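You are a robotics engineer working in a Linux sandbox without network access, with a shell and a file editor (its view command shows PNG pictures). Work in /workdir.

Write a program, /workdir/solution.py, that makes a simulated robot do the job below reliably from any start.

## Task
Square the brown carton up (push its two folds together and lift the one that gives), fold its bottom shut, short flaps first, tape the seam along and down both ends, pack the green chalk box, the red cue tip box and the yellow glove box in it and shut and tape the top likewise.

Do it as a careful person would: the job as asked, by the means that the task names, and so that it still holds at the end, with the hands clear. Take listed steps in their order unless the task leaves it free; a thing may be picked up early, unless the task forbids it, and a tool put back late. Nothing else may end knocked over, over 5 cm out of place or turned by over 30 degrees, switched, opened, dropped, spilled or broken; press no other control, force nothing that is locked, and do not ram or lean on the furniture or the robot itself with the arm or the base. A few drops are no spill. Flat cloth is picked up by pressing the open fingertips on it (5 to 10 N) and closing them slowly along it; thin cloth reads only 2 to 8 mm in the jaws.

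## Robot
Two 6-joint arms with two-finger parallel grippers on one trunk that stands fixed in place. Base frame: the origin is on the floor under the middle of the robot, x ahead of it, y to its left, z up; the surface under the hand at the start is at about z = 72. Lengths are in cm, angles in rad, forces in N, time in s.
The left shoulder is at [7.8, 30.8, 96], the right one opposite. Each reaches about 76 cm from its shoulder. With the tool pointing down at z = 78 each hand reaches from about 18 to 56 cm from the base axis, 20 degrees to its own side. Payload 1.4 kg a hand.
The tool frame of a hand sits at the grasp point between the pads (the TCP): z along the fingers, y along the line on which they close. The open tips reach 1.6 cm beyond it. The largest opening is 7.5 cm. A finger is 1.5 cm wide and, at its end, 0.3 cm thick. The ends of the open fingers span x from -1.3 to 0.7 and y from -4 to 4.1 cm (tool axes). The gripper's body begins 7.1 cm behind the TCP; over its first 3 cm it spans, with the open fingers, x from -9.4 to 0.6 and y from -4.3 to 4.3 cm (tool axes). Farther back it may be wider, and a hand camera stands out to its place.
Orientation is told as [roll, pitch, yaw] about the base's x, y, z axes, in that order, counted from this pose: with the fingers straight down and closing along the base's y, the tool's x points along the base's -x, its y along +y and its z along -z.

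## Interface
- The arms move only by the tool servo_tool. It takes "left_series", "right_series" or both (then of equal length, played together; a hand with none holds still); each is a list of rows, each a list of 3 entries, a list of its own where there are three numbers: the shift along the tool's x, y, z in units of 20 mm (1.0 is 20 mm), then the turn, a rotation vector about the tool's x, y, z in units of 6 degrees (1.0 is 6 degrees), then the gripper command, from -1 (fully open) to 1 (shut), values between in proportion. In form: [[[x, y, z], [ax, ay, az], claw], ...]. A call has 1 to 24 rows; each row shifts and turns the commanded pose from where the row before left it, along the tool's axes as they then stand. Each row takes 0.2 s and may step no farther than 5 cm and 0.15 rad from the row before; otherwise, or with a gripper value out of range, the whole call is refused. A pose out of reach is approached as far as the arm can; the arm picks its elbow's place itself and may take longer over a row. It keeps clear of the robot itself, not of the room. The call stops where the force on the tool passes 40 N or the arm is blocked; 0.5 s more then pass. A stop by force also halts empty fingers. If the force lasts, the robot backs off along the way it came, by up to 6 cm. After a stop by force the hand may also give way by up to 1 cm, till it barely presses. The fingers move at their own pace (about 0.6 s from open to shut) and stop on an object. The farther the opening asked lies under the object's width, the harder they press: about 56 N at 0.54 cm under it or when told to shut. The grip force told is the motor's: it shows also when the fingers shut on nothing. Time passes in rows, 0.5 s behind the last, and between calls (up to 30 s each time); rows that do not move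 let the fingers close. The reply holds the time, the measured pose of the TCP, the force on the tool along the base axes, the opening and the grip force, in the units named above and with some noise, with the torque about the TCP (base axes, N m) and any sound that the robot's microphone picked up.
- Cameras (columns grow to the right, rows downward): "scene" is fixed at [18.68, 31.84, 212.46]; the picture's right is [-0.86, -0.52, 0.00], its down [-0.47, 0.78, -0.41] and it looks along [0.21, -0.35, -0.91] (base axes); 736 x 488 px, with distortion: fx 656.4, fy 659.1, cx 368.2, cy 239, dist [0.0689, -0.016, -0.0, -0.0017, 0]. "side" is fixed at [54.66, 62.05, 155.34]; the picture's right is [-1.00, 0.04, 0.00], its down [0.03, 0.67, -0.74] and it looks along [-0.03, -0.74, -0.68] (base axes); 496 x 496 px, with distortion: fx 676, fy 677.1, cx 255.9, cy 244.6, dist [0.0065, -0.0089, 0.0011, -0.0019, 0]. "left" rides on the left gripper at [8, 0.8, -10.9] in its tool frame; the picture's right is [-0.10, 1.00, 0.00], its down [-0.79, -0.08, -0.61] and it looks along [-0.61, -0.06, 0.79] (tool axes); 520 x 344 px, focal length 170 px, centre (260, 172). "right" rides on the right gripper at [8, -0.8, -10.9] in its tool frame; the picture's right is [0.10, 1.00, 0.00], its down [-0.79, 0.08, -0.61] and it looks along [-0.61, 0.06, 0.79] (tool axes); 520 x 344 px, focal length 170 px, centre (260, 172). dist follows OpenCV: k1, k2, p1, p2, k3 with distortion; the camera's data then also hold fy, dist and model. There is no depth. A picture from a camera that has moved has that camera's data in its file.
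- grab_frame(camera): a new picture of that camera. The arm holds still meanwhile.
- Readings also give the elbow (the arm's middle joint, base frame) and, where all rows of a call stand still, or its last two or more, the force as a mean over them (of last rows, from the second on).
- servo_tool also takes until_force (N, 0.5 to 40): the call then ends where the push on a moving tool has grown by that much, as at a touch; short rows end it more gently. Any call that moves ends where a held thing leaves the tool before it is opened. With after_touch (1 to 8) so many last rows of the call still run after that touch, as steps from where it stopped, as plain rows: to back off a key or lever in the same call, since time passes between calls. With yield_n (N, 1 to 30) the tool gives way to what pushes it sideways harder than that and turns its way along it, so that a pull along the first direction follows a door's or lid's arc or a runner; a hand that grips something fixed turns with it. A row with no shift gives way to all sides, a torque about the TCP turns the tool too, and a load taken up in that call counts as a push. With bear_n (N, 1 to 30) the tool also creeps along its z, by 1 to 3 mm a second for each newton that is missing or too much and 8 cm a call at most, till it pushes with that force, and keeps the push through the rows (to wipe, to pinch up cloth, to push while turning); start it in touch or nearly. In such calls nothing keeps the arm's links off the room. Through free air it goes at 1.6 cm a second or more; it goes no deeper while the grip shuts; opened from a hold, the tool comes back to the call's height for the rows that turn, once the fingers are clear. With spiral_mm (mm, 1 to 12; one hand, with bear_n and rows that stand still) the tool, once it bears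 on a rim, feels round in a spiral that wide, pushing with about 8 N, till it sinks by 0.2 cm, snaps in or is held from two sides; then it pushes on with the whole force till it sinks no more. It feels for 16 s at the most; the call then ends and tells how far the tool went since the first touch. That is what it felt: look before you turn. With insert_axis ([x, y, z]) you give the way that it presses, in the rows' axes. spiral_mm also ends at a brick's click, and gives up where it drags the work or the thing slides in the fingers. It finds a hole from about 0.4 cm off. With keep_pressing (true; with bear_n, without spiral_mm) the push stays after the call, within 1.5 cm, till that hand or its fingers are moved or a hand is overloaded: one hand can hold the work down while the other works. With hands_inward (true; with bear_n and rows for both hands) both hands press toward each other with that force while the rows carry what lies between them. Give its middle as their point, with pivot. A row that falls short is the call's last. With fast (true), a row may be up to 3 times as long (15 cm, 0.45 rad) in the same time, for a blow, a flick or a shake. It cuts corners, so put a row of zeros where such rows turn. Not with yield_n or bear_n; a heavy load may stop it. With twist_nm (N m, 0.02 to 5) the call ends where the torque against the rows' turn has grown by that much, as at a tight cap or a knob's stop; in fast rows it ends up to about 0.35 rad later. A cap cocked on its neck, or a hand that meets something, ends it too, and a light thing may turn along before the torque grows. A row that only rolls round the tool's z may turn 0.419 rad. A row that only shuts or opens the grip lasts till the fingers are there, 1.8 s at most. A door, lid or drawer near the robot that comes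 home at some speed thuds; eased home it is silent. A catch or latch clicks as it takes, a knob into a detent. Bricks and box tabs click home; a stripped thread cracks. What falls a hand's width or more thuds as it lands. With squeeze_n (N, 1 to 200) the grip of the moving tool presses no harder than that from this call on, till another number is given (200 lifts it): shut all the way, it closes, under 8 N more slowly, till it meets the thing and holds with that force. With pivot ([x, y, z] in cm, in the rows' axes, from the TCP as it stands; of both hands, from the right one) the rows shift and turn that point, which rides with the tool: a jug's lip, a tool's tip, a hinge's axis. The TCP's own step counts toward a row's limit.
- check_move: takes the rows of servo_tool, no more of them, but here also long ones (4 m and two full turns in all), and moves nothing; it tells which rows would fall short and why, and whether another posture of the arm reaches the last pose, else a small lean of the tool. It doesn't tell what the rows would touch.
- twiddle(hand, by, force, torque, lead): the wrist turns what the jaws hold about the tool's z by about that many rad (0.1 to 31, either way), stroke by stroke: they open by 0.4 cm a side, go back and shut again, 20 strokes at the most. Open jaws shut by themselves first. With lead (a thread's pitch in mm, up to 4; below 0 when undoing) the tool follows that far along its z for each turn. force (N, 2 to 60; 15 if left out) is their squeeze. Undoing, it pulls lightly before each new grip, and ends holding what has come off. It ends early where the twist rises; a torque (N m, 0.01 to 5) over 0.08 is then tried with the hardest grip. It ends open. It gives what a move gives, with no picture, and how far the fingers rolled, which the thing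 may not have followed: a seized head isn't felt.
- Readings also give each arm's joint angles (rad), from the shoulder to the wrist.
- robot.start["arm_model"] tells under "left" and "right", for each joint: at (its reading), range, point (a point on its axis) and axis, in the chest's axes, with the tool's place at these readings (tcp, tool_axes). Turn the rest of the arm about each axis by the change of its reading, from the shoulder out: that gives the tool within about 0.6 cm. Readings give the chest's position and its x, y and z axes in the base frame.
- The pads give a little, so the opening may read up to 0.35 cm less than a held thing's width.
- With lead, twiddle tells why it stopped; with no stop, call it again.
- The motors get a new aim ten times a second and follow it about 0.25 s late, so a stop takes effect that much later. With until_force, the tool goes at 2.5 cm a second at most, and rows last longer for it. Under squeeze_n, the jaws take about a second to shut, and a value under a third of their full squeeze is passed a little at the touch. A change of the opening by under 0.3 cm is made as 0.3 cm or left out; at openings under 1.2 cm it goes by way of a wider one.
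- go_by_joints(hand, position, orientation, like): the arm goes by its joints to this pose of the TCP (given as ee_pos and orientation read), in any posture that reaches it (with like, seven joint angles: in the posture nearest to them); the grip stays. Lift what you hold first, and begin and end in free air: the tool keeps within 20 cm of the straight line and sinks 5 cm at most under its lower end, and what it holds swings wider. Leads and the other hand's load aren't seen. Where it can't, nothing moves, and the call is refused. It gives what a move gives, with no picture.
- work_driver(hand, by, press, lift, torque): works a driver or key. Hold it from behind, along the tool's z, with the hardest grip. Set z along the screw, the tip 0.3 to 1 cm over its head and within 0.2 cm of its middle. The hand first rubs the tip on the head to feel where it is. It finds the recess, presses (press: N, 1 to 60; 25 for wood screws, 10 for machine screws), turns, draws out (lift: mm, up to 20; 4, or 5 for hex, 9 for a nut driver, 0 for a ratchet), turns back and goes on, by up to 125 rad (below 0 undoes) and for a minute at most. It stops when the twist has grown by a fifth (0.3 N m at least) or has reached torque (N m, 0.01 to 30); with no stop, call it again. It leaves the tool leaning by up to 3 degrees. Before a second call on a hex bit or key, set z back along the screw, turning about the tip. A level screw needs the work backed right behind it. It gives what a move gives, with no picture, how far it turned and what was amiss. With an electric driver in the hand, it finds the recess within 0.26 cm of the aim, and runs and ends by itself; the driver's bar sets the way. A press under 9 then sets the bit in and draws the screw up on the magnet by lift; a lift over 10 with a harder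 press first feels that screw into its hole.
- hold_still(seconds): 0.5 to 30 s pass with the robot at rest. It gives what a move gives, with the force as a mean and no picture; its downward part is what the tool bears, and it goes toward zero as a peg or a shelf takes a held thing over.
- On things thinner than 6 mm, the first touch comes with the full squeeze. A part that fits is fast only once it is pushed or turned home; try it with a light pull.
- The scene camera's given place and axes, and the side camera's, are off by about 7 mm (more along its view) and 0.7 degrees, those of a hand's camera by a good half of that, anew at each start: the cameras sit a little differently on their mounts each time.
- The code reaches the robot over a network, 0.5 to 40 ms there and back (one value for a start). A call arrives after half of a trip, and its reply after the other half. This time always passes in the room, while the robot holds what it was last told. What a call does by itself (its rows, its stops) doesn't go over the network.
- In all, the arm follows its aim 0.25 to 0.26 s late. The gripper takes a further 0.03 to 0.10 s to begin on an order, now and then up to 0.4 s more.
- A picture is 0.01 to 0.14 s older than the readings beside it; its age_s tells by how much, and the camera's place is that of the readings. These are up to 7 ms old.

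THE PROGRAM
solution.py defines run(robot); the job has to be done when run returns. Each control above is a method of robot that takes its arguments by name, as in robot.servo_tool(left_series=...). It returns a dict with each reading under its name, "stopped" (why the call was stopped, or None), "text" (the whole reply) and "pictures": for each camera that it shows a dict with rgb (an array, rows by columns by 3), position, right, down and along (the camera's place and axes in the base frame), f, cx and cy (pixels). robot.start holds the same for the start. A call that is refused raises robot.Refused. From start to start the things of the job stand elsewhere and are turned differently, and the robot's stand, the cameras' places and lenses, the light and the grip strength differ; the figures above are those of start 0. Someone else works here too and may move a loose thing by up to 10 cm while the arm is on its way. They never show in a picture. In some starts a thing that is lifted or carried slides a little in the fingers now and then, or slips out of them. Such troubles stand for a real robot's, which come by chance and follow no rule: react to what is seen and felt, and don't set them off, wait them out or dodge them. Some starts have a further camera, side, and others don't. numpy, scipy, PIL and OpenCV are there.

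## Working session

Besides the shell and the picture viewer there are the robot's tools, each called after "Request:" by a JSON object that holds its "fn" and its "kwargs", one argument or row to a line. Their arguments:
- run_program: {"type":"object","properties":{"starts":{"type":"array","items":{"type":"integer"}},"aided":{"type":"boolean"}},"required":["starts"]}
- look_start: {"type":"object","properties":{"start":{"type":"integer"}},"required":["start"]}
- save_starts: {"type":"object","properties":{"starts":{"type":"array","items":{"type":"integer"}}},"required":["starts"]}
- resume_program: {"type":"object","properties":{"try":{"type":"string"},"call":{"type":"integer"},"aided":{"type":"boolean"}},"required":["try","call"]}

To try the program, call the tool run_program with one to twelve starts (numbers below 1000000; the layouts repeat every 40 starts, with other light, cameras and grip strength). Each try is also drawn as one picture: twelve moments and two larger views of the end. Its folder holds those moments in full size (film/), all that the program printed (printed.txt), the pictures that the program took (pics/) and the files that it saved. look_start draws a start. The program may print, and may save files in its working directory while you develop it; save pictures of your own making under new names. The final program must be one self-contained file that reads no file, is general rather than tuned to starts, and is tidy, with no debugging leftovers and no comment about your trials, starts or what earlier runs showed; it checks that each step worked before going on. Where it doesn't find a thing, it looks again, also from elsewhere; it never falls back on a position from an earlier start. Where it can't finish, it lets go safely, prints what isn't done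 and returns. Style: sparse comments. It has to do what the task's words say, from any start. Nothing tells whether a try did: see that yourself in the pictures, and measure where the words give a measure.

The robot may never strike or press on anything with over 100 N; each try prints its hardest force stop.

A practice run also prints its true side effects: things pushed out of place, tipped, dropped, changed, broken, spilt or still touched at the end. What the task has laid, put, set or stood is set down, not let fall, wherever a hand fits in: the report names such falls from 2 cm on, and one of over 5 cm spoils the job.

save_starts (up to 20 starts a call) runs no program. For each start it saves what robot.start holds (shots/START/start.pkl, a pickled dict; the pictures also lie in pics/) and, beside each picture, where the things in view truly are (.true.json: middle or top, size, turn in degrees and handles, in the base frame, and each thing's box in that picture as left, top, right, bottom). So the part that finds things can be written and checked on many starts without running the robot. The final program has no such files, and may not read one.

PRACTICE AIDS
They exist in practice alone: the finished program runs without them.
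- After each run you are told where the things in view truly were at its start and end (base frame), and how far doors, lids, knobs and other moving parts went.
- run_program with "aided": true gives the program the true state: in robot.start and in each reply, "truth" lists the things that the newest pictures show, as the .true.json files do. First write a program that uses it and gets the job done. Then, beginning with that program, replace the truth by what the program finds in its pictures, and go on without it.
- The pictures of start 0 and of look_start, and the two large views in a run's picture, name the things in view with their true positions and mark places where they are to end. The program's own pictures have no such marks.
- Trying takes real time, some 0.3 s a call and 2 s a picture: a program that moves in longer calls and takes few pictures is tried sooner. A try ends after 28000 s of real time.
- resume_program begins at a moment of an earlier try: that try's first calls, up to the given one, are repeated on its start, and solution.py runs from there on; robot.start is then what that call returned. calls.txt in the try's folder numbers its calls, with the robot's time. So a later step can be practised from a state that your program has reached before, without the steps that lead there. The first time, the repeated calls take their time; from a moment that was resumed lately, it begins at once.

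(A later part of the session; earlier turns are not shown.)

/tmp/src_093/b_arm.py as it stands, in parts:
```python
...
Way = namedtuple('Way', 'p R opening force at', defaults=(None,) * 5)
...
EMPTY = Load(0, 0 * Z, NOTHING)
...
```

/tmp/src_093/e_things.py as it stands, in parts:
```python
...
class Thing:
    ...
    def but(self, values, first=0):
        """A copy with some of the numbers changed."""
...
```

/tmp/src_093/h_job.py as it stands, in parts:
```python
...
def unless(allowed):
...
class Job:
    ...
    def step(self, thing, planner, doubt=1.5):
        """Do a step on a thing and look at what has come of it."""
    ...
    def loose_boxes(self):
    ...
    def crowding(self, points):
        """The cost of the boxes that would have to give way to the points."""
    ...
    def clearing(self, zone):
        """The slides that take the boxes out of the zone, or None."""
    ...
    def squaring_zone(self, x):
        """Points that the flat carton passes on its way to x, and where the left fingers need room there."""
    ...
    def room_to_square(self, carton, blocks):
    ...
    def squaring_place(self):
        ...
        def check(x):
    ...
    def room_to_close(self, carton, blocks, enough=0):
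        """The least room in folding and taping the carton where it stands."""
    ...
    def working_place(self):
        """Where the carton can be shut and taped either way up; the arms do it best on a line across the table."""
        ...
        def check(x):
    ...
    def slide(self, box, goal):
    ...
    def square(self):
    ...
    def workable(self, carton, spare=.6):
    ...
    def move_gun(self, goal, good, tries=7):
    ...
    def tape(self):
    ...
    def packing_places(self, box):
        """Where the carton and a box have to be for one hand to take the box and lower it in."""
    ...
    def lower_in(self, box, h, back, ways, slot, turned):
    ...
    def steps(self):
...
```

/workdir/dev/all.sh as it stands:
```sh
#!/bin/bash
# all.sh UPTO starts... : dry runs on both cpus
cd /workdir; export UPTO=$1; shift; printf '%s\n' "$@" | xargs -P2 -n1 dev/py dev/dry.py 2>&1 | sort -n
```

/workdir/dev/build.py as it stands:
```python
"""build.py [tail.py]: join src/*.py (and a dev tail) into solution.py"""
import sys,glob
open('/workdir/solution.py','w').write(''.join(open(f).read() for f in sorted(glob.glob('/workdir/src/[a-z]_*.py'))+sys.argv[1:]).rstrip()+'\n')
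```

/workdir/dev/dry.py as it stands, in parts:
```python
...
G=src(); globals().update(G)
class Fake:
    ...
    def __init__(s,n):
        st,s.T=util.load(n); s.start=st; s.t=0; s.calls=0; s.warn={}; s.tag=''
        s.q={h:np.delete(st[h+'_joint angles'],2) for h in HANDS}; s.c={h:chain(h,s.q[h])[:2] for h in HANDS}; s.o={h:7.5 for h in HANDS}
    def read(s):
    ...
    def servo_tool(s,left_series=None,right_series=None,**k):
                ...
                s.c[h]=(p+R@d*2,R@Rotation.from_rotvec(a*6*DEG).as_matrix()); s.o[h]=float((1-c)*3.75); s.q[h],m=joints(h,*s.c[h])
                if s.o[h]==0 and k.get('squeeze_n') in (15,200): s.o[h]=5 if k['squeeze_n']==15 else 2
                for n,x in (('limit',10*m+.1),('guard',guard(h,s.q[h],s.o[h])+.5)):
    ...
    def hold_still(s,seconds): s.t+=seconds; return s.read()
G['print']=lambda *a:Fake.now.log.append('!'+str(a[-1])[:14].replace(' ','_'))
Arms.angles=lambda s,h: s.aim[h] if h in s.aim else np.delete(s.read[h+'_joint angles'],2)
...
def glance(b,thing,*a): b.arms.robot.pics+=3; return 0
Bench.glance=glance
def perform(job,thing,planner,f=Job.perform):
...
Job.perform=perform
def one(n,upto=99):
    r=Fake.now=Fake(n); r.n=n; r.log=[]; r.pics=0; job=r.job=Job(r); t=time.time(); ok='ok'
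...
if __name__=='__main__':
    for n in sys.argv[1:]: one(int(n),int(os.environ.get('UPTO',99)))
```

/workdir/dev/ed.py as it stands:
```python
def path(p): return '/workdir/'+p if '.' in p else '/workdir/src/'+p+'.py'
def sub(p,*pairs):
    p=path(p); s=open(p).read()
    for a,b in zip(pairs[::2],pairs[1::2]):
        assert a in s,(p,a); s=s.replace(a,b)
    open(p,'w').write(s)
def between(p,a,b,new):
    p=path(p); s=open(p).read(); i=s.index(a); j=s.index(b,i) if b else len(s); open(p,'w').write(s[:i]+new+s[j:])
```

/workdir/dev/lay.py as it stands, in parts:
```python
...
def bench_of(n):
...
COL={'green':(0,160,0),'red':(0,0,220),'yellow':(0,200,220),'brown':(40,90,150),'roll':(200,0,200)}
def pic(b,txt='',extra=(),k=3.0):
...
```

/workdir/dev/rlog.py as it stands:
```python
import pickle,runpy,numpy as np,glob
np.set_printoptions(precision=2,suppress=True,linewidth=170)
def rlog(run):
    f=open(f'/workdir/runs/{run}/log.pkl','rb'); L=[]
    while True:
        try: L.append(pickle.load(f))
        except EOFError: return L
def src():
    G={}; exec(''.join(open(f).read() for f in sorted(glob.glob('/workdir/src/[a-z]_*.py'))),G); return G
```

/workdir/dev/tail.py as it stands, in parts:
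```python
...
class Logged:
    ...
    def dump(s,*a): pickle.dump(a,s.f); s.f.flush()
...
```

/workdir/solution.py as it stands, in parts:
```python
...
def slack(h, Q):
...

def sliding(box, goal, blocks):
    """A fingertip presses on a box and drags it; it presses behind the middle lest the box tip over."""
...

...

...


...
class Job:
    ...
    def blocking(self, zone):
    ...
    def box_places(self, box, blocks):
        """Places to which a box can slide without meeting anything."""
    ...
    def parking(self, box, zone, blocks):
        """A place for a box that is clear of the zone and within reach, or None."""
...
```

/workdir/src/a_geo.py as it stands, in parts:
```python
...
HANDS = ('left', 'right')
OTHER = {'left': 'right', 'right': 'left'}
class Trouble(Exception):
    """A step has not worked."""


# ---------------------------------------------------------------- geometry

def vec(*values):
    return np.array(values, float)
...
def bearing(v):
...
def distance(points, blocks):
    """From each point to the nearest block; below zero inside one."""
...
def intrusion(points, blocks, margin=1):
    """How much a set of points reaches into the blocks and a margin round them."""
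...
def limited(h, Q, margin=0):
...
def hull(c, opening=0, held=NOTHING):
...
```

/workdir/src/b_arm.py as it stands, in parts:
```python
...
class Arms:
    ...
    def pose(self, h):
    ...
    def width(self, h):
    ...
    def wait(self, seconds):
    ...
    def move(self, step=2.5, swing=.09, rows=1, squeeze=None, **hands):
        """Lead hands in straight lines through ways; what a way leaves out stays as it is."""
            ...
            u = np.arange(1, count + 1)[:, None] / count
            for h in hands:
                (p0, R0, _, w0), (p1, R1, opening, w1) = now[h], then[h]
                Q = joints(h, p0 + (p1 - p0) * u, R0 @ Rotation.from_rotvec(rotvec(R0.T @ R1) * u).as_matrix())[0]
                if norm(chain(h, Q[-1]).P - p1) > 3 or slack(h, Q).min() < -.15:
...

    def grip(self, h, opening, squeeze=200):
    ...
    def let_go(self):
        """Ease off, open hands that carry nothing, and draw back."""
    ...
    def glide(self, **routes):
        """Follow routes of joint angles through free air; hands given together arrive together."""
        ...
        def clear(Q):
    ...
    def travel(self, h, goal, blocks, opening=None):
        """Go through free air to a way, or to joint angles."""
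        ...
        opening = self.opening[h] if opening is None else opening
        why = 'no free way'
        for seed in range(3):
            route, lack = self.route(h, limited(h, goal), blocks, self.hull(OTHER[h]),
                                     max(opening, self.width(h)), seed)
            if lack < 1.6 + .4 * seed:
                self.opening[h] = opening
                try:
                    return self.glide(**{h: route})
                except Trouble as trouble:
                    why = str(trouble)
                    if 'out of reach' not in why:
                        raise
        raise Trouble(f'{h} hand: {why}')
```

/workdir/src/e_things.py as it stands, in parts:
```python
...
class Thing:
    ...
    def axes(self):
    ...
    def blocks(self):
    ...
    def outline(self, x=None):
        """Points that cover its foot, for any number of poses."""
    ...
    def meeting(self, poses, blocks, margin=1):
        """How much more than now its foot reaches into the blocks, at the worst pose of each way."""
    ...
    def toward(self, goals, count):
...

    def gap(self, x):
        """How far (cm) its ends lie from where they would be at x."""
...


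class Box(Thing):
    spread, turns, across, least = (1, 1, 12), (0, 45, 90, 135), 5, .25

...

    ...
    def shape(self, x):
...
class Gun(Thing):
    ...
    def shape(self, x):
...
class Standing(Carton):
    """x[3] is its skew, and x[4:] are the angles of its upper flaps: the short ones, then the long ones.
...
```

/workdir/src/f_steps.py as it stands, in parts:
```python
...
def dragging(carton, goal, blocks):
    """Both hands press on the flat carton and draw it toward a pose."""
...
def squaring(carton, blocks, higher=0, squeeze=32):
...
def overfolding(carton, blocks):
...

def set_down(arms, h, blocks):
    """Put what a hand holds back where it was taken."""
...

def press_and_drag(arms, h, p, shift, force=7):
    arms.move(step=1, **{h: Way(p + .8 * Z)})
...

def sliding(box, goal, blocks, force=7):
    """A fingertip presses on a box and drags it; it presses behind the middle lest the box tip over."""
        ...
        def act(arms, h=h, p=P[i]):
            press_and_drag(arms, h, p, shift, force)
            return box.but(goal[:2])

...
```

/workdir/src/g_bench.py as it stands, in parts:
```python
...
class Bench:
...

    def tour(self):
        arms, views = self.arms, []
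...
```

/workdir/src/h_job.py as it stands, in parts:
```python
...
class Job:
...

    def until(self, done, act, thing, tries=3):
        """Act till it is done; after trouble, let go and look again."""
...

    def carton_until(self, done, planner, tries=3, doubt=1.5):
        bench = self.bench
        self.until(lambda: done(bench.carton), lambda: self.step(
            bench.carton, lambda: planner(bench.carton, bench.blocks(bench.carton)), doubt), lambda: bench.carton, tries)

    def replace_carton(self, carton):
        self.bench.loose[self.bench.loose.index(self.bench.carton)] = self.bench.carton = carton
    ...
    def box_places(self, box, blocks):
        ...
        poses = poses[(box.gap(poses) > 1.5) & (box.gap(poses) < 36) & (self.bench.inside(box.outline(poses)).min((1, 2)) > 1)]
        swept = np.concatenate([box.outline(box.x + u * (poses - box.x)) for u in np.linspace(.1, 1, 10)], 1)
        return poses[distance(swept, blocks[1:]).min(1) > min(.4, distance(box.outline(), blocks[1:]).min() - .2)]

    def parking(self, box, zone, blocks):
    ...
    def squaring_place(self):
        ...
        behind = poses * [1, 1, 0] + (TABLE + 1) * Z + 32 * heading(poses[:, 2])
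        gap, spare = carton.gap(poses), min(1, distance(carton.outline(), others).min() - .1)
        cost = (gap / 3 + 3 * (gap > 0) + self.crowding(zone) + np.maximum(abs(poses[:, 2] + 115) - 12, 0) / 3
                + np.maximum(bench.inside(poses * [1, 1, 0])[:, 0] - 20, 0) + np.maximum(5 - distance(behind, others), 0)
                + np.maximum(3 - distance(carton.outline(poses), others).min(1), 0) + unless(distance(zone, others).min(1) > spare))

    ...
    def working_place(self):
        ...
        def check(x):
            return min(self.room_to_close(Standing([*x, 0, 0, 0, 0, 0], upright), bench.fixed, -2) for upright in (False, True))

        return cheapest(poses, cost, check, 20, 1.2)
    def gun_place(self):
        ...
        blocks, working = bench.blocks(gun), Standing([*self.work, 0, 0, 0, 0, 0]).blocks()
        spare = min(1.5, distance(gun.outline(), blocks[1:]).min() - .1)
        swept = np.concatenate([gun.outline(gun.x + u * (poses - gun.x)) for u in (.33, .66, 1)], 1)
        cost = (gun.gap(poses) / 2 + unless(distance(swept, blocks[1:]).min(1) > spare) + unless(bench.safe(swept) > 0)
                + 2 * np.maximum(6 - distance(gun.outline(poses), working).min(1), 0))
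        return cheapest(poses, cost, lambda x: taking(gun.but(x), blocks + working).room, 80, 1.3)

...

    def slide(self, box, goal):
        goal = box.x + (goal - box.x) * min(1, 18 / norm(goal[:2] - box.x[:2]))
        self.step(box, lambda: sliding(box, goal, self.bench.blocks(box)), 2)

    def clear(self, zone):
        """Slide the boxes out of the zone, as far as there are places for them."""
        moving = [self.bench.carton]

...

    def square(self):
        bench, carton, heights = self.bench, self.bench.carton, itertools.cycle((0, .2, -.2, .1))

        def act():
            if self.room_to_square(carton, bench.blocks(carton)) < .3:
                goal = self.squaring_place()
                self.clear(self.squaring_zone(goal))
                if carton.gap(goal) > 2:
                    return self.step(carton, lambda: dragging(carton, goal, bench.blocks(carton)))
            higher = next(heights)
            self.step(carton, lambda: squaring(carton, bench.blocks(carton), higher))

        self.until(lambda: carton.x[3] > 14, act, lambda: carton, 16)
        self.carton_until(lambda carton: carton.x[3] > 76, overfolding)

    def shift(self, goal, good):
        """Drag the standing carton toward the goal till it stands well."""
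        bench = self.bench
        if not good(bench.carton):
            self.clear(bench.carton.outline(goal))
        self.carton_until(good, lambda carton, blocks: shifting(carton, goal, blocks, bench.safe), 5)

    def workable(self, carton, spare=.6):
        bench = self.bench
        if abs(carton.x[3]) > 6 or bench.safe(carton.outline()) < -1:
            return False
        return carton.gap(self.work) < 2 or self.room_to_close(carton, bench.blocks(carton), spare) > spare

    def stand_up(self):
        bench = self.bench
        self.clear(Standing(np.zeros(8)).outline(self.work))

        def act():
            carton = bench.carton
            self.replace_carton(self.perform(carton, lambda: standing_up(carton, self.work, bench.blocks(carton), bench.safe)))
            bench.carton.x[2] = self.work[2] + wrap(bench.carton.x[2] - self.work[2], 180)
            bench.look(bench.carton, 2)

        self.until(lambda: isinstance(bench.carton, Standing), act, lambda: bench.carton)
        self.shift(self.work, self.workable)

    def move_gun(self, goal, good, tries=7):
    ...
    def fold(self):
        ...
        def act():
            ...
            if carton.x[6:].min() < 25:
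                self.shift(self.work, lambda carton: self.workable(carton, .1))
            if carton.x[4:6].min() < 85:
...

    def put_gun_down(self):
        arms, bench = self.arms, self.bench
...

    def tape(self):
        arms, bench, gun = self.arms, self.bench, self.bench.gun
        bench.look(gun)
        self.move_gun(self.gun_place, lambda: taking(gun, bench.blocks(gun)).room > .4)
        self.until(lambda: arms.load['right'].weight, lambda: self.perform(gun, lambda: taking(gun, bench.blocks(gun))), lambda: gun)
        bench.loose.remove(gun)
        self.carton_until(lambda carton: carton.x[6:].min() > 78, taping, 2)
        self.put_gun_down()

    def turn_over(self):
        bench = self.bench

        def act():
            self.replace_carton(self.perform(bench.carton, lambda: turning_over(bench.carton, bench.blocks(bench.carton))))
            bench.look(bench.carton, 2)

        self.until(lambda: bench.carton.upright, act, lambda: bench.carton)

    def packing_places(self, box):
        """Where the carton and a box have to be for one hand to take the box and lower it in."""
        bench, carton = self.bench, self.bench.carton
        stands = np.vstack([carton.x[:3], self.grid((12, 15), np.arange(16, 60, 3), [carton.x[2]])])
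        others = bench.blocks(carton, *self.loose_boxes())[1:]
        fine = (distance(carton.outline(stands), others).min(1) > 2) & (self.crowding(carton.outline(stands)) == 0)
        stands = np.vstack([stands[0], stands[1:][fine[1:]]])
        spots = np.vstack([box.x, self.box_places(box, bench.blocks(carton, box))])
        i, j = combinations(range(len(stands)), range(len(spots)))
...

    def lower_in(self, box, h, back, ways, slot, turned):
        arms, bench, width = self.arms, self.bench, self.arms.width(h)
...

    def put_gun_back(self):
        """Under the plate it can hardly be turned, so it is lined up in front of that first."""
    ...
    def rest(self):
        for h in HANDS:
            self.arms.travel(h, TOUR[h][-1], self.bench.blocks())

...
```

```bash
cd /workdir && cat > /tmp/e1.py <<'EOF'
from ed import *
between('h_job','    def until(self','    def carton_until','''    def recover(self, thing):
        """Let go, put back what is still held, and look for what has slipped out."""
        arms, bench, things = self.arms, self.bench, [thing]
        arms.wait(1)
        for h, load in arms.load.items():
            if load.thing and arms.width(h) < .8:
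                load.thing.x, arms.load[h] = load.thing.carried(load.origin, *arms.pose(h)), EMPTY
                things += [load.thing] * (load.thing is not thing)
        arms.let_go()
        for h in filter(arms.carrying, HANDS):
            set_down(arms, h, bench.blocks())
        for thing in things:
            bench.look(thing, 3)

    def until(self, done, act, thing, tries=3):
        """Act till it is done, recovering from trouble."""
        why = 'it does not get there'
        for _ in range(tries):
            if done():
                return
            try:
                act()
            except Trouble as trouble:
                why = str(trouble)
                print('Trouble:', why)
                self.recover(thing())
        if not done():
            raise Trouble(why)

''')
between('h_job','    def carton_until','    def replace_carton','')
sub('h_job','''        swept = np.concatenate([box.outline(box.x + u * (poses - box.x)) for u in np.linspace(.1, 1, 10)], 1)
        return poses[distance(swept, blocks[1:]).min(1) > min(.4, distance(box.outline(), blocks[1:]).min() - .2)]
''','''        return poses[box.meeting(box.toward(poses, 10), blocks[1:], .4) < .15]
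''',
'''        gap, spare = carton.gap(poses), min(1, distance(carton.outline(), others).min() - .1)
''','''        gap, now = carton.gap(poses), intrusion(self.squaring_zone(carton.x[:3]), others)
''',
'unless(distance(zone, others).min(1) > spare))','unless(intrusion(zone, others) < 1.2 * now + .1))',
'''        spare = min(1.5, distance(gun.outline(), blocks[1:]).min() - .1)
        swept = np.concatenate([gun.outline(gun.x + u * (poses - gun.x)) for u in (.33, .66, 1)], 1)
        cost = (gun.gap(poses) / 2 + unless(distance(swept, blocks[1:]).min(1) > spare) + unless(bench.safe(swept) > 0)
                + 2 * np.maximum(6 - distance(gun.outline(poses), working).min(1), 0))
''','''        cost = (gun.gap(poses) / 2 + 2 * np.maximum(6 - distance(gun.outline(poses), working).min(1), 0)
                + unless((gun.meeting(gun.toward(poses, 3), blocks[1:], 1.5) < .3) & (bench.safe(gun.outline(poses)) > 0)))
''',
'''            return min(self.room_to_close(Standing([*x, 0, 0, 0, 0, 0], upright), bench.fixed, -2) for upright in (False, True))
''','''            spare = min(self.room_to_close(Standing([*x, 0, 0, 0, 0, 0], upright), bench.fixed, -2) for upright in (False, True))
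            return -1 if spare > 0 and self.work is not None and self.clearing(carton.outline(x)) is None else spare
''')
between('h_job','    def slide(self','    def clear(self','''    def slide(self, box, goal):
        before, goal = box.but([]), box.x + (goal - box.x) * min(1, 18 / norm(goal[:2] - box.x[:2]))
        self.step(box, lambda: sliding(box, goal, self.bench.blocks(box)), 2)
        if norm(box.at - before.at) < norm(goal[:2] - before.x[:2]) / 3:
            box.pressure = 10

''')
between('h_job','    def square(self','    def workable','''    def square(self):
        bench, carton, tried = self.bench, self.bench.carton, []

        def planner():
            if carton.x[3] > 14:
                return overfolding(carton, bench.blocks(carton))
            return squaring(carton, bench.blocks(carton), (0, .2, -.2, .1)[len(tried) % 4], 35 if len(tried) > 1 else 32)

        def act():
            if carton.x[3] > 14:
                cramped = planner().room < -.5
            else:
                cramped = self.room_to_square(carton, bench.blocks(carton)) < (.8 if len(tried) > 2 else .3)
            if cramped:
                goal = self.squaring_place()
                self.clear(self.squaring_zone(goal))
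                if carton.gap(goal) > 2:
                    return self.step(carton, lambda: dragging(carton, goal, bench.blocks(carton)))
            try:
                self.step(carton, planner)
            finally:
                tried.append(carton.x[3])

        self.until(lambda: carton.x[3] > 76, act, lambda: carton, 20)

    def drag(self, goal):
        bench = self.bench
        self.step(bench.carton, lambda: shifting(bench.carton, goal, bench.blocks(bench.carton), bench.safe))

    def shift(self, spare=.6):
        """Drag the standing carton toward the working place till it stands well."""
        bench = self.bench

        def act():
            self.clear(bench.carton.outline(self.work))
            self.drag(self.work)

        self.until(lambda: self.workable(bench.carton, spare), act, lambda: bench.carton, 5)

''')
sub('h_job','def workable(self, carton, spare=.6):','def workable(self, carton, spare):',
'''        bench = self.bench
        self.clear(Standing(np.zeros(8)).outline(self.work))
''','''        bench, foot = self.bench, Standing(np.zeros(8)).outline
        if self.clearing(foot(self.work)) is None:
            self.work = self.working_place()
        self.clear(foot(self.work))
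''',
'        self.shift(self.work, self.workable)\n','        self.shift()\n',
'self.shift(self.work, lambda carton: self.workable(carton, .1))','self.shift(.1)')
between('h_job','    def put_gun_down','    def turn_over','''    def tape(self):
        arms, bench, gun, carton, votes = self.arms, self.bench, self.bench.gun, self.bench.carton, -np.ones(6)

        def act():
            bench.look(gun)
            self.move_gun(self.gun_place, lambda: taking(gun, bench.blocks(gun)).room > .4)
            self.perform(gun, lambda: taking(gun, bench.blocks(gun)))
            carton.x = self.perform(carton, lambda: taping(carton, bench.blocks(carton))).x
            set_down(arms, 'right', bench.blocks())

        for _ in range(2):
            self.until(lambda: carton.x[6:].min() > 89, act, lambda: carton, 4)
            bench.look(carton)
            seam, ends = np.split(bench.tape_seen(), [4])
            if seam.min() > 0 and ends.min() > -.5:
                return
            carton.x[6:] = 50
        carton.x[6:] = 90
        if (seam > 0).sum() < 3:
            raise Trouble('no tape is to be seen on the seam')

''')
sub('h_job',', votes = self.arms, self.bench, self.bench.gun, self.bench.carton, -np.ones(6)',' = self.arms, self.bench, self.bench.gun, self.bench.carton')
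sub('h_job','''        others = bench.blocks(carton, *self.loose_boxes())[1:]
        fine = (distance(carton.outline(stands), others).min(1) > 2) & (self.crowding(carton.outline(stands)) == 0)
        stands = np.vstack([stands[0], stands[1:][fine[1:]]])
''','''        stands = stands[carton.meeting(carton.toward(stands, 6), bench.blocks(carton)[1:]) < .15]
''')
between('h_job','    def lower_in','    def put_gun_back','''    def lower_in(self, box, h, ways, slot, turned):
        arms = self.arms
        arms.travel(h, ways[0], self.bench.blocks())
        arms.move(step=1.2, **{h: ways[1:-1]})
        arms.move(step=.7, **{h: ways[-1]})
        if arms.width(h) < 2.3 or (arms.pose(h)[0] - ways[-1].p)[2] > 2:
            raise Trouble(f'the {box.name} has not gone in')
        box.x, box.floor, arms.load[h] = vec(*slot[:2], turned), SLOTS[box.paint][1], EMPTY
        arms.grip(h, arms.width(h) + .9)
        arms.move(step=1.5, **{h: ways[-2::-1]})

    def pack(self, box):
        bench = self.bench

        def planner():
            return packing(bench.carton, box, bench.blocks(bench.carton, box))

        def act():
            if planner().room < .3:
                stand, spot = self.packing_places(box)
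                if bench.carton.gap(stand) > 1.5:
                    return self.drag(stand)
                if box.gap(spot) > 1:
                    return self.slide(box, spot)
            self.lower_in(box, *self.perform(box, planner))

        bench.look(box)
        self.until(lambda: box.floor, act, lambda: bench.carton if box.floor else box, 12)

''')
sub('e_things','''    def gap(self, x):''','''    def carried(self, start, p, R):
        """Its pose on the table under a hand that took it at the start."""
        Q = R @ start.R.T
        return vec(*(p + Q @ (self.at - start.p))[:2], bearing(Q @ self.axes[:, 0]))

    def gap(self, x):''',
'spread, turns, across, least = (1, 1, 12), (0, 45, 90, 135), 5, .25','spread, turns, across, least, pressure = (1, 1, 12), (0, 45, 90, 135), 5, .25, 7')
sub('f_steps','def sliding(box, goal, blocks, force=7):','def sliding(box, goal, blocks):','press_and_drag(arms, h, p, shift, force)\n            return box','press_and_drag(arms, h, p, shift, box.pressure)\n            return box')
sub('dev/dry.py','Bench.glance=glance','Bench.glance=glance; Bench.tape_seen=lambda b:np.ones(6)')
EOF
dev/py /tmp/e1.py && grep -n "carton_until" src/*.py; time dev/all.sh 99 3 28
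```

```text
3 FAIL taping its bottom: the arms have no room for it t560 pics138 cpu41 _ nudgi:-4.4 !the_arms_have_ nudgi:-4.4 !the_arms_have_ nudgi:-4.4 !the_arms_have_ nudgi:-4.4 !the_arms_have_ !the_arms_have_ nudgi:-4.4 !the_arms_have_ nudgi:-4.4 !the_arms_have_ nudgi:-4.4 !the_arms_have_ nudgi:-4.4 !the_arms_have_ nudgi:-4.4 !the_arms_have_ nudgi:-4.4 !the_arms_have_ nudgi:-4.4 !the_arms_have_ !the_arms_have_ 
28 FAIL squaring the carton up: the arms have no room for it t184 pics66 cpu215 _have_ overf:-7.2 !the_arms_have_ overf:-7.2 !the_arms_have_ overf:-7.2 !the_arms_have_ overf:-7.2 !the_arms_have_ overf:-7.2 !the_arms_have_ overf:-7.2 !the_arms_have_ overf:-7.2 !the_arms_have_ overf:-7.2 !the_arms_have_ overf:-7.2 !the_arms_have_ overf:-7.2 !the_arms_have_ overf:-7.2 !the_arms_have_ overf:-7.2 !the_arms_have_ 
real	3m35.917s
user	4m0.229s
sys	0m15.019s
```

```bash
cd /workdir && cat dev/lay.py | head -40; cat /tmp/t3.py; cat dev/rlog.py | head -30
```

```text
"""top-down drawings of a bench"""
from dry import *
def bench_of(n):
    r=Fake.now=Fake(n); r.n=n; r.log=[]; r.pics=0; job=r.job=Job(r); job.begin(); return job
COL={'green':(0,160,0),'red':(0,0,220),'yellow':(0,200,220),'brown':(40,90,150),'roll':(200,0,200)}
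def pic(b,txt='',extra=(),k=3.0):
    W,H=int(105*k),int(85*k); im=np.full((H,W,3),255,np.uint8); px=lambda P:np.int32(np.stack([(45-P[...,1])*k,(85-P[...,0])*k],-1))
    def blk(bl,c):
        P=px(SIGNS@bl); cv2.polylines(im,[cv2.convexHull(P)],True,c,1)
    for bl in b.fixed[1:]+[PLATE]: blk(bl,(150,150,150))
    cv2.polylines(im,[px(b.corner+np.array([[90,0],[0,0],[0,120]])@b.inward)],False,(0,0,0),1)
    for h in HANDS:
        cv2.circle(im,tuple(map(int,px(BASE[h]))),int(50*k),(230,220,200),1); cv2.circle(im,tuple(map(int,px(BASE[h]))),4,(0,0,0),-1)
    for t in b.loose:
        if isinstance(t,Gun):
            for bl in t.blocks(): blk(bl,COL[t.paint])
        else: cv2.polylines(im,[px(t.outline())],True,COL[t.paint],2)
    for P,c in extra: cv2.polylines(im,[px(P)],True,c,1)
    cv2.putText(im,txt,(3,14),0,.5,(0,0,0),1); return im
def sheet(ims,cols,name='a'):
    ims=list(ims)+[0*ims[0]+255]*(-len(ims)%cols); cv2.imwrite(f'/workdir/v/{name}.png',np.vstack([np.hstack(ims[i:i+cols]) for i in range(0,len(ims),cols)]))
if __name__=='__main__':
    sheet([pic(bench_of(int(n)).bench,n) for n in sys.argv[1:]],5)
from dry import *
for n in map(int,sys.argv[1:]):
    r=Fake.now=Fake(n); r.n=n; r.log=[]; r.pics=0; job=r.job=Job(r); job.begin()
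    w=job.work; at=vec(*w[:2],0); b=job.bench
    out=[]
    for up in (False,True):
        plain=Standing([*w,0,0,0,0,0],up); shorts, longs = plain.but([92, 92], 4), plain.but([92, 92, 50, 50], 4)
        out.append('tape %.1f short %.1f'%(taping(longs,b.fixed).room,folding_shorts(plain,b.fixed).room))
    print(n,'T %.1f E %.1f phi %.0f'%(at@heading(-45),at@heading(45),w[2]),'corner T%.1f E%.1f'%(b.corner@heading(-45),b.corner@heading(45)),out)
import pickle,runpy,numpy as np,glob
np.set_printoptions(precision=2,suppress=True,linewidth=170)
def rlog(run):
    f=open(f'/workdir/runs/{run}/log.pkl','rb'); L=[]
    while True:
        try: L.append(pickle.load(f))
        except EOFError: return L
def src():
    G={}; exec(''.join(open(f).read() for f in sorted(glob.glob('/workdir/src/[a-z]_*.py'))),G); return G
```

```bash
cd /workdir && cat > /tmp/e2.py <<'EOF'
from ed import *
sub('dev/dry.py',"G['print']=lambda *a:Fake.now.log.append('!'+str(a[-1])[:14].replace(' ','_'))",
'''class Stuck(Exception): pass
def say(*a):
    r=Fake.now; r.log.append('!'+str(a[-1])[-14:].replace(' ','_'))
    if sum(x[0]=='!' for x in r.log)==1: save(r.job,'%d_first'%r.n)
    if sum(x==r.log[-1] for x in r.log[-7:])>=3: raise Stuck(a[-1])
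G['print']=say
class Saver(pickle.Pickler):
    def persistent_id(s,o):
        if isinstance(o,type) and (G.get(o.__name__) is o and o.__module__ in('builtins',Job.__module__) and o.__name__ not in dir(__builtins__) or o is Fake): return o.__name__
class Loader(pickle.Unpickler):
    def persistent_load(s,k): return globals()[k]
def save(job,name):
    os.makedirs('/tmp/dry',exist_ok=True)
    with open('/tmp/dry/%s.pkl'%name,'wb') as f: Saver(f).dump(job)
def load(name):
    job=Loader(open('/tmp/dry/%s.pkl'%name,'rb')).load(); Fake.now=job.arms.robot; Fake.now.log=[]; return job''')
between('dev/dry.py','def one(',"if __name__",'''def one(n,upto=99,first=0):
    if first: job=load('%d_%d'%(n,first)); r=Fake.now
    else: r=Fake.now=Fake(n); r.n=n; r.log=[]; r.pics=0; job=r.job=Job(r); r.start=None
    t=time.time(); ok='ok'
    for i,(name,step) in list(enumerate(job.steps()))[first:upto]:
        r.tag=name; save(job,'%d_%d'%(n,i))
        try: step()
        except (Trouble,Stuck) as e: ok='FAIL %d %s: %s'%(i,name,e); break
        except Exception: ok='CRASH '+name+traceback.format_exc()[-600:]; break
    save(job,'%d_%s'%(n,min(upto,13) if ok=='ok' else 'fail'))
    print(n,ok,'t%.0f pics%d cpu%.0f'%(r.t,r.pics,time.time()-t),' '.join(r.log)[-200:] if ok!='ok' or os.environ.get('V') else ' '.join(x for x in r.log if x[0]=='!' or float(x.split(':')[1])<0),r.warn or '',flush=True); return job
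''')
sub('dev/dry.py',"one(int(n),int(os.environ.get('UPTO',99)))","one(int(n),int(os.environ.get('UPTO',99)),int(os.environ.get('FROM',0)))")
sub('dev/lay.py',"sheet([pic(bench_of(int(n)).bench,n) for n in sys.argv[1:]],5)","sheet([jobpic(load(n) if '_' in n else bench_of(int(n)),n) for n in sys.argv[1:]],min(4,len(sys.argv)-1))",
"def sheet(","def jobpic(job,n): return pic(job.bench,n,[(Standing(np.zeros(8)).outline(job.work),(255,150,0))])\ndef sheet(",
"else: cv2.polylines(im,[px(t.outline())],True,COL[t.paint],2)","elif not t.floor: cv2.polylines(im,[cv2.convexHull(px(t.outline()))],True,COL[t.paint],2)",
"for P,c in extra: cv2.polylines(im,[px(P)],True,c,1)","for P,c in extra: cv2.polylines(im,[cv2.convexHull(px(P))],True,c,1)")
EOF
dev/py /tmp/e2.py; time dev/all.sh 99 3 28 && dev/py dev/lay.py 3_1 3_fail 28_1 28_fail
```

```text
3 FAIL 4 taping its bottom: the arms have no room for it t378 pics66 cpu28 squar:0.4 overf:1.2 stand:0.7 short:3.0 long:2.7 long:2.6 nudgi:2.1 takin:1.5 tapin:0.7 !d_cannot_reach nudgi:-4.4 !no_room_for_it nudgi:-4.4 !no_room_for_it nudgi:-4.4 !no_room_for_it 
28 FAIL 1 squaring the carton up: the arms have no room for it t85 pics18 cpu73 dragg:3.0 squar:-0.5 overf:-7.2 !no_room_for_it overf:-7.2 !no_room_for_it overf:-7.2 !no_room_for_it 
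real	1m13.682s
user	1m35.223s
sys	0m6.145s
```

View /workdir/v/a.png

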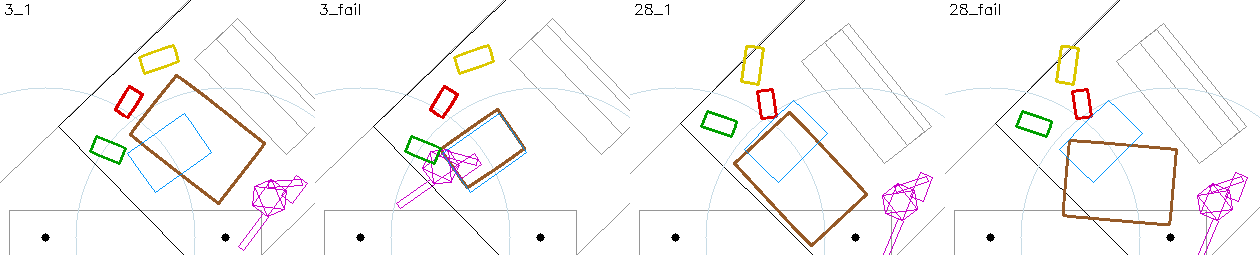

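```bash
cd /workdir && cat > /tmp/e3.py <<'EOF'
from ed import *
sub('dev/dry.py',"if s.o[h]==0 and k.get('squeeze_n') in (15,200): s.o[h]=5 if k['squeeze_n']==15 else 2",
"s.sq[h]=k.get('squeeze_n',s.sq[h] if s.o[h]==0 else 0)\n                if s.o[h]==0 and s.sq[h] in (15,200): s.o[h]=5 if s.sq[h]==15 else 2",
"s.tag=''\n","s.tag=''; s.sq={h:0 for h in HANDS}\n",
"def say(*a):\n    r=Fake.now;","def say(*a):\n    if os.environ.get('TB'): traceback.print_exc(limit=-3)\n    r=Fake.now;")
EOF
dev/py /tmp/e3.py; TB=1 dev/all.sh 5 3 | cut -c1-200; cat > /tmp/t4.py <<'EOF'
from dry import *
job=load(sys.argv[1]); old=G['cheapest']
def ch(poses,cost,check,*a):
    top=poses.shape[0]>0 and sys._getframe(1).f_code.co_name==sys.argv[2]
    if top: print('cands',len(poses),(cost<1e5).sum())
    def c(x):
        r=check(x)
        if top: print(x,'cost %.1f room %.1f'%(cost[np.argmin(norm(poses-x,axis=1))],r))
        return r
    return old(poses,cost,c,*a)
G['cheapest']=ch
print(job.bench.carton.x,job.work)
print(getattr(job,sys.argv[2])(*[job.bench.boxes[int(i)] for i in sys.argv[3:]]))
EOF
dev/py /tmp/t4.py 28_1 squaring_place
```

```text
  File "<string>", line 1507, in act
  File "<string>", line 1911, in perform
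  File "<string>", line 474, in move
Traceback (most recent call last):
Trouble: the left hand cannot reach
3 FAIL 4 taping its bottom: right hand: no free way t351 pics51 cpu26 squar:0.4 overf:1.2 stand:0.7 short:3.0 long:2.7 long:2.6 nudgi:2.1 takin:1.5 tapin:0.7 !d_cannot_reach 
[  30.7   -6.8 -137.     2. ] [ 37.82  -6.95 135.  ]
cands 991 220
[  24.7   -6.8 -101. ] cost 13.6 room -0.8
[  26.7   -6.8 -101. ] cost 15.1 room -0.9
[  36.7   -6.8 -125. ] cost 25.9 room -1.0
[ 22.7  -8.8 -95. ] cost 20.2 room -1.1
[  30.7   -2.8 -113. ] cost 25.6 room -1.0
[  32.7   -8.8 -119. ] cost 25.9 room -0.9
[  38.7   -4.8 -131. ] cost 26.6 room -1.0
[  30.7   -0.8 -101. ] cost 27.6 room -5.2
[  24.7   -8.8 -101. ] cost 17.3 room -1.4
[  40.7   -8.8 -137. ] cost 32.2 room -1.0
[  32.7   -6.8 -119. ] cost 26.2 room -1.0
[  40.7   -4.8 -125. ] cost 29.7 room -1.0
[ 24.7  -6.8 -95. ] cost 16.9 room -0.5
[  28.7   -2.8 -101. ] cost 25.3 room -5.5
[  40.7  -10.8 -137. ] cost 34.8 room -1.0
[  38.7    3.2 -125. ] cost 45.6 room -1.0
[  30.7   -8.8 -113. ] cost 30.7 room -1.0
[  36.7   -4.8 -125. ] cost 26.4 room -0.4
[  44.7  -10.8 -143. ] cost 42.5 room -1.0
[  40.7    7.2 -119. ] cost 47.7 room -2.3
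[  32.7   -2.8 -101. ] cost 30.7 room -4.6
[  36.7   -8.8 -125. ] cost 29.8 room -1.0
[  42.7   -0.8 -137. ] cost 48.0 room -1.0
[  36.7    5.2 -101. ] cost 49.6 room -4.3
[  36.7    1.2 -125. ] cost 44.7 room -0.1
[  42.7   -8.8 -143. ] cost 36.8 room -1.0
[  26.7   -4.8 -101. ] cost 25.5 room -0.8
[  38.7   -4.8 -125. ] cost 26.3 room -1.0
[  42.7    5.2 -107. ] cost 51.2 room -0.6
[  34.7    3.2 -101. ] cost 48.7 room -5.2
[  30.7   -6.8 -113. ] cost 28.0 room -0.9
[  40.7    1.2 -137. ] cost 47.8 room -1.0
[ 28.7  -2.8 -95. ] cost 29.7 room -5.8
[  42.7  -10.8 -143. ] cost 39.3 room -1.0
[  42.7    5.2 -101. ] cost 53.3 room -0.3
[  40.7    1.2 -113. ] cost 49.2 room -0.6
[  38.7   -8.8 -131. ] cost 29.9 room -1.0
[  42.7   -0.8 -143. ] cost 50.5 room -1.0
[  34.7   -0.8 -119. ] cost 44.7 room -4.3
[ 38.7   7.2 -95. ] cost 54.3 room -3.4
[ 24.7  -6.8 -95. ]
```

```bash
cd /workdir && cat > /tmp/t5.py <<'EOF'
from dry import *
job=load('28_1'); b=job.bench
zone=job.squaring_zone(vec(36.7,-6.8,-125))
print([x.name for x in job.blocking(zone)],[x.x for x in b.boxes])
box=b.boxes[1]; blocks=b.blocks(box)
poses=job.box_places(box,blocks); print(len(poses)); print(poses[:,:2].round(0).tolist())
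print(job.parking(box,zone,blocks))
print([round(distance(box.outline(),[k]).min(),1) for k in blocks])
EOF
dev/py /tmp/t5.py; cat > /tmp/t6.py <<'EOF'
from dry import *
job=load('3_first'); a=job.arms
print(job.bench.carton.x); 
for h in HANDS: print(h,a.aim[h],a.goal(h)[0],slack(h,a.aim[h]))
EOF
dev/py /tmp/t6.py; python3 dev/build.py; sed -n 1507p solution.py
```

```text
['red box'] [array([43.7, 15.2, 71. ]), array([  50.3,   -0.6, -171. ]), array([63.3,  4.1, -8. ])]
22
[[44.0, 5.0], [48.0, 7.0], [47.0, 5.0], [45.0, 4.0], [51.0, 7.0], [49.0, 5.0], [48.0, 4.0], [47.0, 3.0], [51.0, 4.0], [49.0, 3.0], [48.0, 1.0], [51.0, 1.0], [52.0, -3.0], [54.0, -4.0], [55.0, -6.0], [54.0, -7.0], [58.0, -6.0], [57.0, -7.0], [55.0, -9.0], [59.0, -7.0], [58.0, -9.0], [57.0, -10.0]]
None
[np.float32(1.0), np.float32(11.1), np.float32(13.6), np.float32(23.5), np.float32(61.4), np.float32(1.6), np.float32(1.8), np.float32(23.8), np.float32(16.8), np.float32(1.8), np.float32(45.5), np.float32(43.3), np.float32(43.2), np.float32(51.0), np.float32(45.0), np.float32(52.3), np.float32(7.4), np.float32(1.8)]
[ 35.45 -10.82 125.     0.    92.    92.    50.    50.  ]
left [0.54 1.04 0.78 1.33 0.79 0.55] [38.65 -5.19 91.73] 0.2100716606311983
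right [ 1.45 -0.03  1.97  0.17  2.5  -0.03] [ 23.95   6.82 106.58] 0.19004180928300252
        arms.move(left=[Way(b + 3 * Z + v, force=0 * Z), Way(b + 4 * Z + 5 * v)])
```

```bash
cd /workdir && cat > /tmp/e4.py <<'EOF'
from ed import *
sub('f_steps',"arms.move(left=[Way(b + 3 * Z + v, force=0 * Z), Way(b + 4 * Z + 5 * v)])","arms.move(left=Way(b + 3 * Z, force=0 * Z))")
between('f_steps','def set_down','def press_and_drag','')
sub('a_geo','''    """A step has not worked."""
''','''    """A step has not worked."""


class NoWay(Trouble):
    """No free way leads a hand to its goal."""
''')
between('b_arm',"        why = 'no free way'",None,'''        for seed in range(3):
            route, lack = self.route(h, limited(h, goal), blocks, self.hull(OTHER[h]), max(opening, self.width(h)), seed)
            if lack < 1.6 + .4 * seed:
                self.opening[h] = opening
                try:
                    return self.glide(**{h: route})
                except Trouble as trouble:
                    if 'out of reach' not in str(trouble):
                        raise
        raise NoWay(f'the {h} hand finds no free way')
''')
sub('g_bench','''    def tour(self):''','''    def go(self, h, goal):
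        """Take a hand somewhere; tells whether the other one had to give way."""
        try:
            return self.arms.travel(h, goal, self.blocks())
        except NoWay:
            self.arms.travel(OTHER[h], TOUR[OTHER[h]][-1], self.blocks())
            self.arms.travel(h, goal, self.blocks())
            return True

    def set_down(self, h):
        """Put what a hand holds back where it was taken."""
        arms, way = self.arms, self.arms.load[h].origin
        self.go(h, Way(way.p + 7 * Z, way.R))
        arms.move(step=1.5, **{h: Way(way.p + 1.5 * Z)})
        arms.move(step=.4, **{h: Way(way.p - .3 * Z)})
        arms.load[h] = EMPTY
        arms.move(rows=2, **{h: Way()})
        arms.grip(h, way.opening)
        arms.move(**{h: Way(way.p + 7 * Z)})

    def tour(self):''')
sub('h_job','''        for h in hands:
            arms.travel(h, plan.ready[h], bench.blocks())
''','''        bench.go(first, plan.ready[first])
        if hands[1:] and bench.go(hands[1], plan.ready[hands[1]]):
            arms.travel(first, plan.ready[first], bench.blocks())
''',
'set_down(arms, h, bench.blocks())','bench.set_down(h)',"set_down(arms, 'right', bench.blocks())","bench.set_down('right')",
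'arms, bench, gun, carton = self.arms, self.bench, self.bench.gun, self.bench.carton','bench, gun, carton = self.bench, self.bench.gun, self.bench.carton',
'arms.travel(h, ways[0], self.bench.blocks())','self.bench.go(h, ways[0])',
'self.arms.travel(h, TOUR[h][-1], self.bench.blocks())','self.bench.go(h, TOUR[h][-1])')
EOF
dev/py /tmp/e4.py; (dev/all.sh 99 $(seq 0 39) > /tmp/all16a.txt 2>&1 &) ; sleep 560; ls /tmp/dry | grep -c -E "_(13|fail)"
```

```text
22
```

```bash
sleep 500; cat /tmp/all16a.txt | cut -c1-330; ls /tmp/dry | grep -c -E "_(13|fail)"
```

```text
0 ok t934 pics162 cpu51 !ds_no_free_way 
1 FAIL 8 packing the yellow box: the arms have no room for it t551 pics96 cpu24 short:2.2 long:2.8 long:2.7 nudgi:3.0 takin:2.3 tapin:1.8 !ds_no_free_way turni:3.0 packig:0.8 slidir:2.8 packir:1.9 slidiy:-5.5 !no_room_for_it slidiy:-5.5 !no_room_for_it slidiy:-5.5 !no_room_for_it 
2 FAIL 4 taping its bottom: the right hand finds no free way t374 pics57 cpu53 dragg:3.0 squar:1.9 overf:2.7 stand:2.8 short:1.2 long:2.6 long:2.6 nudgi:3.0 takin:1.7 tapin:0.8 !ds_no_free_way 
3 ok t892 pics147 cpu47 !ds_no_free_way !ds_no_free_way 
4 ok t890 pics150 cpu62 !ds_no_free_way 
5 FAIL 1 squaring the carton up: the arms have no room for it t142 pics30 cpu83 dragg:3.0 slidig:3.0 dragg:3.0 squar:-0.4 overf:-7.0 !no_room_for_it overf:-7.0 !no_room_for_it overf:-7.0 !no_room_for_it {'squaring lguard': -0.4}
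6 ok t894 pics144 cpu46 !ds_no_free_way 
7 ok t896 pics156 cpu44 !ds_no_free_way 
8 ok t870 pics156 cpu55 !ds_no_free_way 
9 FAIL 10 taping its top: the right hand finds no free way t801 pics141 cpu60 o_free_way turni:3.0 packig:0.4 packir:0.4 slidiy:1.9 packiy:0.5 short:3.0 long:2.7 long:2.7 takin:3.0 tapin:0.4 !ds_no_free_way takin:3.0 tapin:0.4 !ds_no_free_way takin:3.0 tapin:0.4 !ds_no_free_way {'squaring rguard': -0.2}
10 ok t849 pics147 cpu25  
11 FAIL 4 taping its bottom: the right hand finds no free way t397 pics63 cpu29 squar:0.3 overf:2.2 stand:0.8 shift:3.0 short:2.2 long:2.8 long:2.7 nudgi:1.0 nudgi:3.0 takin:3.0 tapin:1.8 !ds_no_free_way 
12 ok t860 pics144 cpu37 !ds_no_free_way 
13 FAIL 4 taping its bottom: the right hand finds no free way t407 pics69 cpu52 dragg:3.0 squar:0.6 overf:0.7 stand:0.5 shift:3.0 short:2.2 long:2.6 long:2.6 hauli:2.4 nudgi:0.4 takin:2.8 tapin:0.4 !ds_no_free_way 
14 FAIL 1 squaring the carton up: the arms have no room for it t89 pics18 cpu87 dragg:3.0 squar:-0.4 overf:-5.7 !no_room_for_it overf:-5.7 !no_room_for_it overf:-5.7 !no_room_for_it 
15 FAIL 7 packing the red box: the arms have no room for it t483 pics84 cpu75 2 overf:2.2 stand:1.1 short:3.0 long:2.7 long:2.6 nudgi:2.5 takin:3.0 tapin:0.8 !ds_no_free_way turni:3.0 packig:1.9 slidir:-1.8 !no_room_for_it slidir:-1.8 !no_room_for_it slidir:-1.8 !no_room_for_it 
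16 FAIL 4 taping its bottom: the right hand finds no free way t421 pics63 cpu35 dragg:2.7 squar:0.7 overf:2.4 stand:3.0 shift:3.0 short:1.2 long:2.7 long:2.6 nudgi:2.6 takin:1.6 tapin:2.5 !ds_no_free_way 
17 FAIL 1 squaring the carton up: the arms have no room for it t82 pics18 cpu85 dragg:3.0 squar:-0.2 overf:-5.2 !no_room_for_it overf:-5.2 !no_room_for_it overf:-5.2 !no_room_for_it 
18 ok t849 pics129 cpu26  
19 ok t811 pics141 cpu55 !ds_no_free_way !ds_no_free_way {'taping arms': -4.2}
20 ok t898 pics171 cpu69 !ds_no_free_way !ds_no_free_way 
21 FAIL 8 packing the yellow box: the arms have no room for it t551 pics96 cpu51 short:2.2 long:2.6 long:2.6 nudgi:2.3 takin:1.9 tapin:0.1 !ds_no_free_way turni:3.0 packig:0.6 slidir:2.6 packir:0.7 slidiy:-6.5 !no_room_for_it slidiy:-6.5 !no_room_for_it slidiy:-6.5 !no_room_for_it 
22 ok t982 pics186 cpu54 !ds_no_free_way 
23 ok t875 pics156 cpu56 !ds_no_free_way 
24 FAIL 4 taping its bottom: the right hand finds no free way t380 pics57 cpu48 dragg:3.0 squar:1.8 overf:2.4 stand:1.3 short:2.1 long:2.6 long:2.7 nudgi:2.7 takin:2.7 tapin:1.0 !ds_no_free_way 
25 FAIL 4 taping its bottom: the right hand finds no free way t437 pics69 cpu74 slidir:2.6 dragg:3.0 dragg:3.0 squar:1.4 overf:2.2 stand:1.6 short:2.2 long:2.6 long:2.7 nudgi:3.0 takin:1.9 tapin:0.9 !ds_no_free_way 
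26 ok t877 pics150 cpu49 !ds_no_free_way 
27 FAIL 4 taping its bottom: the right hand finds no free way t399 pics63 cpu32 dragg:3.0 squar:1.5 overf:0.9 stand:0.8 shift:3.0 short:3.0 long:2.7 long:2.6 nudgi:1.8 takin:1.3 tapin:1.2 !ds_no_free_way 
28 FAIL 1 squaring the carton up: the arms have no room for it t85 pics18 cpu77 dragg:3.0 squar:-0.5 overf:-7.2 !no_room_for_it overf:-7.2 !no_room_for_it overf:-7.2 !no_room_for_it 
29 FAIL 4 taping its bottom: the right hand finds no free way t393 pics63 cpu60 slidig:3.0 dragg:3.0 squar:1.5 overf:2.4 stand:2.1 short:2.0 long:2.6 long:2.7 nudgi:2.6 takin:1.5 tapin:1.1 !ds_no_free_way 
30 FAIL 2 standing it up: it does not get there t205 pics54 cpu50 dragg:3.0 squar:0.5 overf:1.3 stand:2.1 shift:3.0 shift:3.0 shift:3.0 shift:3.0 shift:3.0 
31 ok t838 pics147 cpu50 !ds_no_free_way slidiy:-1.0 !ds_no_free_way 
32 FAIL 8 packing the yellow box: the arms have no room for it t565 pics96 cpu32 short:2.2 long:2.6 long:2.7 nudgi:2.2 takin:1.4 tapin:1.5 !ds_no_free_way turni:3.0 packig:1.4 slidir:1.5 packir:1.9 slidiy:-4.5 !no_room_for_it slidiy:-4.5 !no_room_for_it slidiy:-4.5 !no_room_for_it 
33 ok t836 pics138 cpu47 !ds_no_free_way 
34 FAIL 4 taping its bottom: the right hand finds no free way t430 pics75 cpu36 slidig:3.0 slidir:2.4 dragg:3.0 squar:1.5 overf:0.4 stand:0.4 shift:3.0 short:2.2 long:2.8 long:2.7 nudgi:3.0 takin:2.6 tapin:1.9 !ds_no_free_way 
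35 ok t958 pics180 cpu47 !ds_no_free_way 
36 ok t898 pics162 cpu47 squar:-0.1 !ds_no_free_way {'squaring rguard': -0.1}
37 ok t823 pics132 cpu66 !ds_no_free_way 
38 FAIL 1 squaring the carton up: the arms have no room for it t24 pics6 cpu11 dragg:-20.9 !no_room_for_it dragg:-20.9 !no_room_for_it dragg:-20.9 !no_room_for_it 
39 FAIL 4 taping its bottom: the right hand finds no free way t381 pics57 cpu49 dragg:3.0 squar:1.6 overf:2.7 stand:1.9 short:2.2 long:2.6 long:2.7 nudgi:0.8 takin:1.3 tapin:1.0 !ds_no_free_way 
41
```

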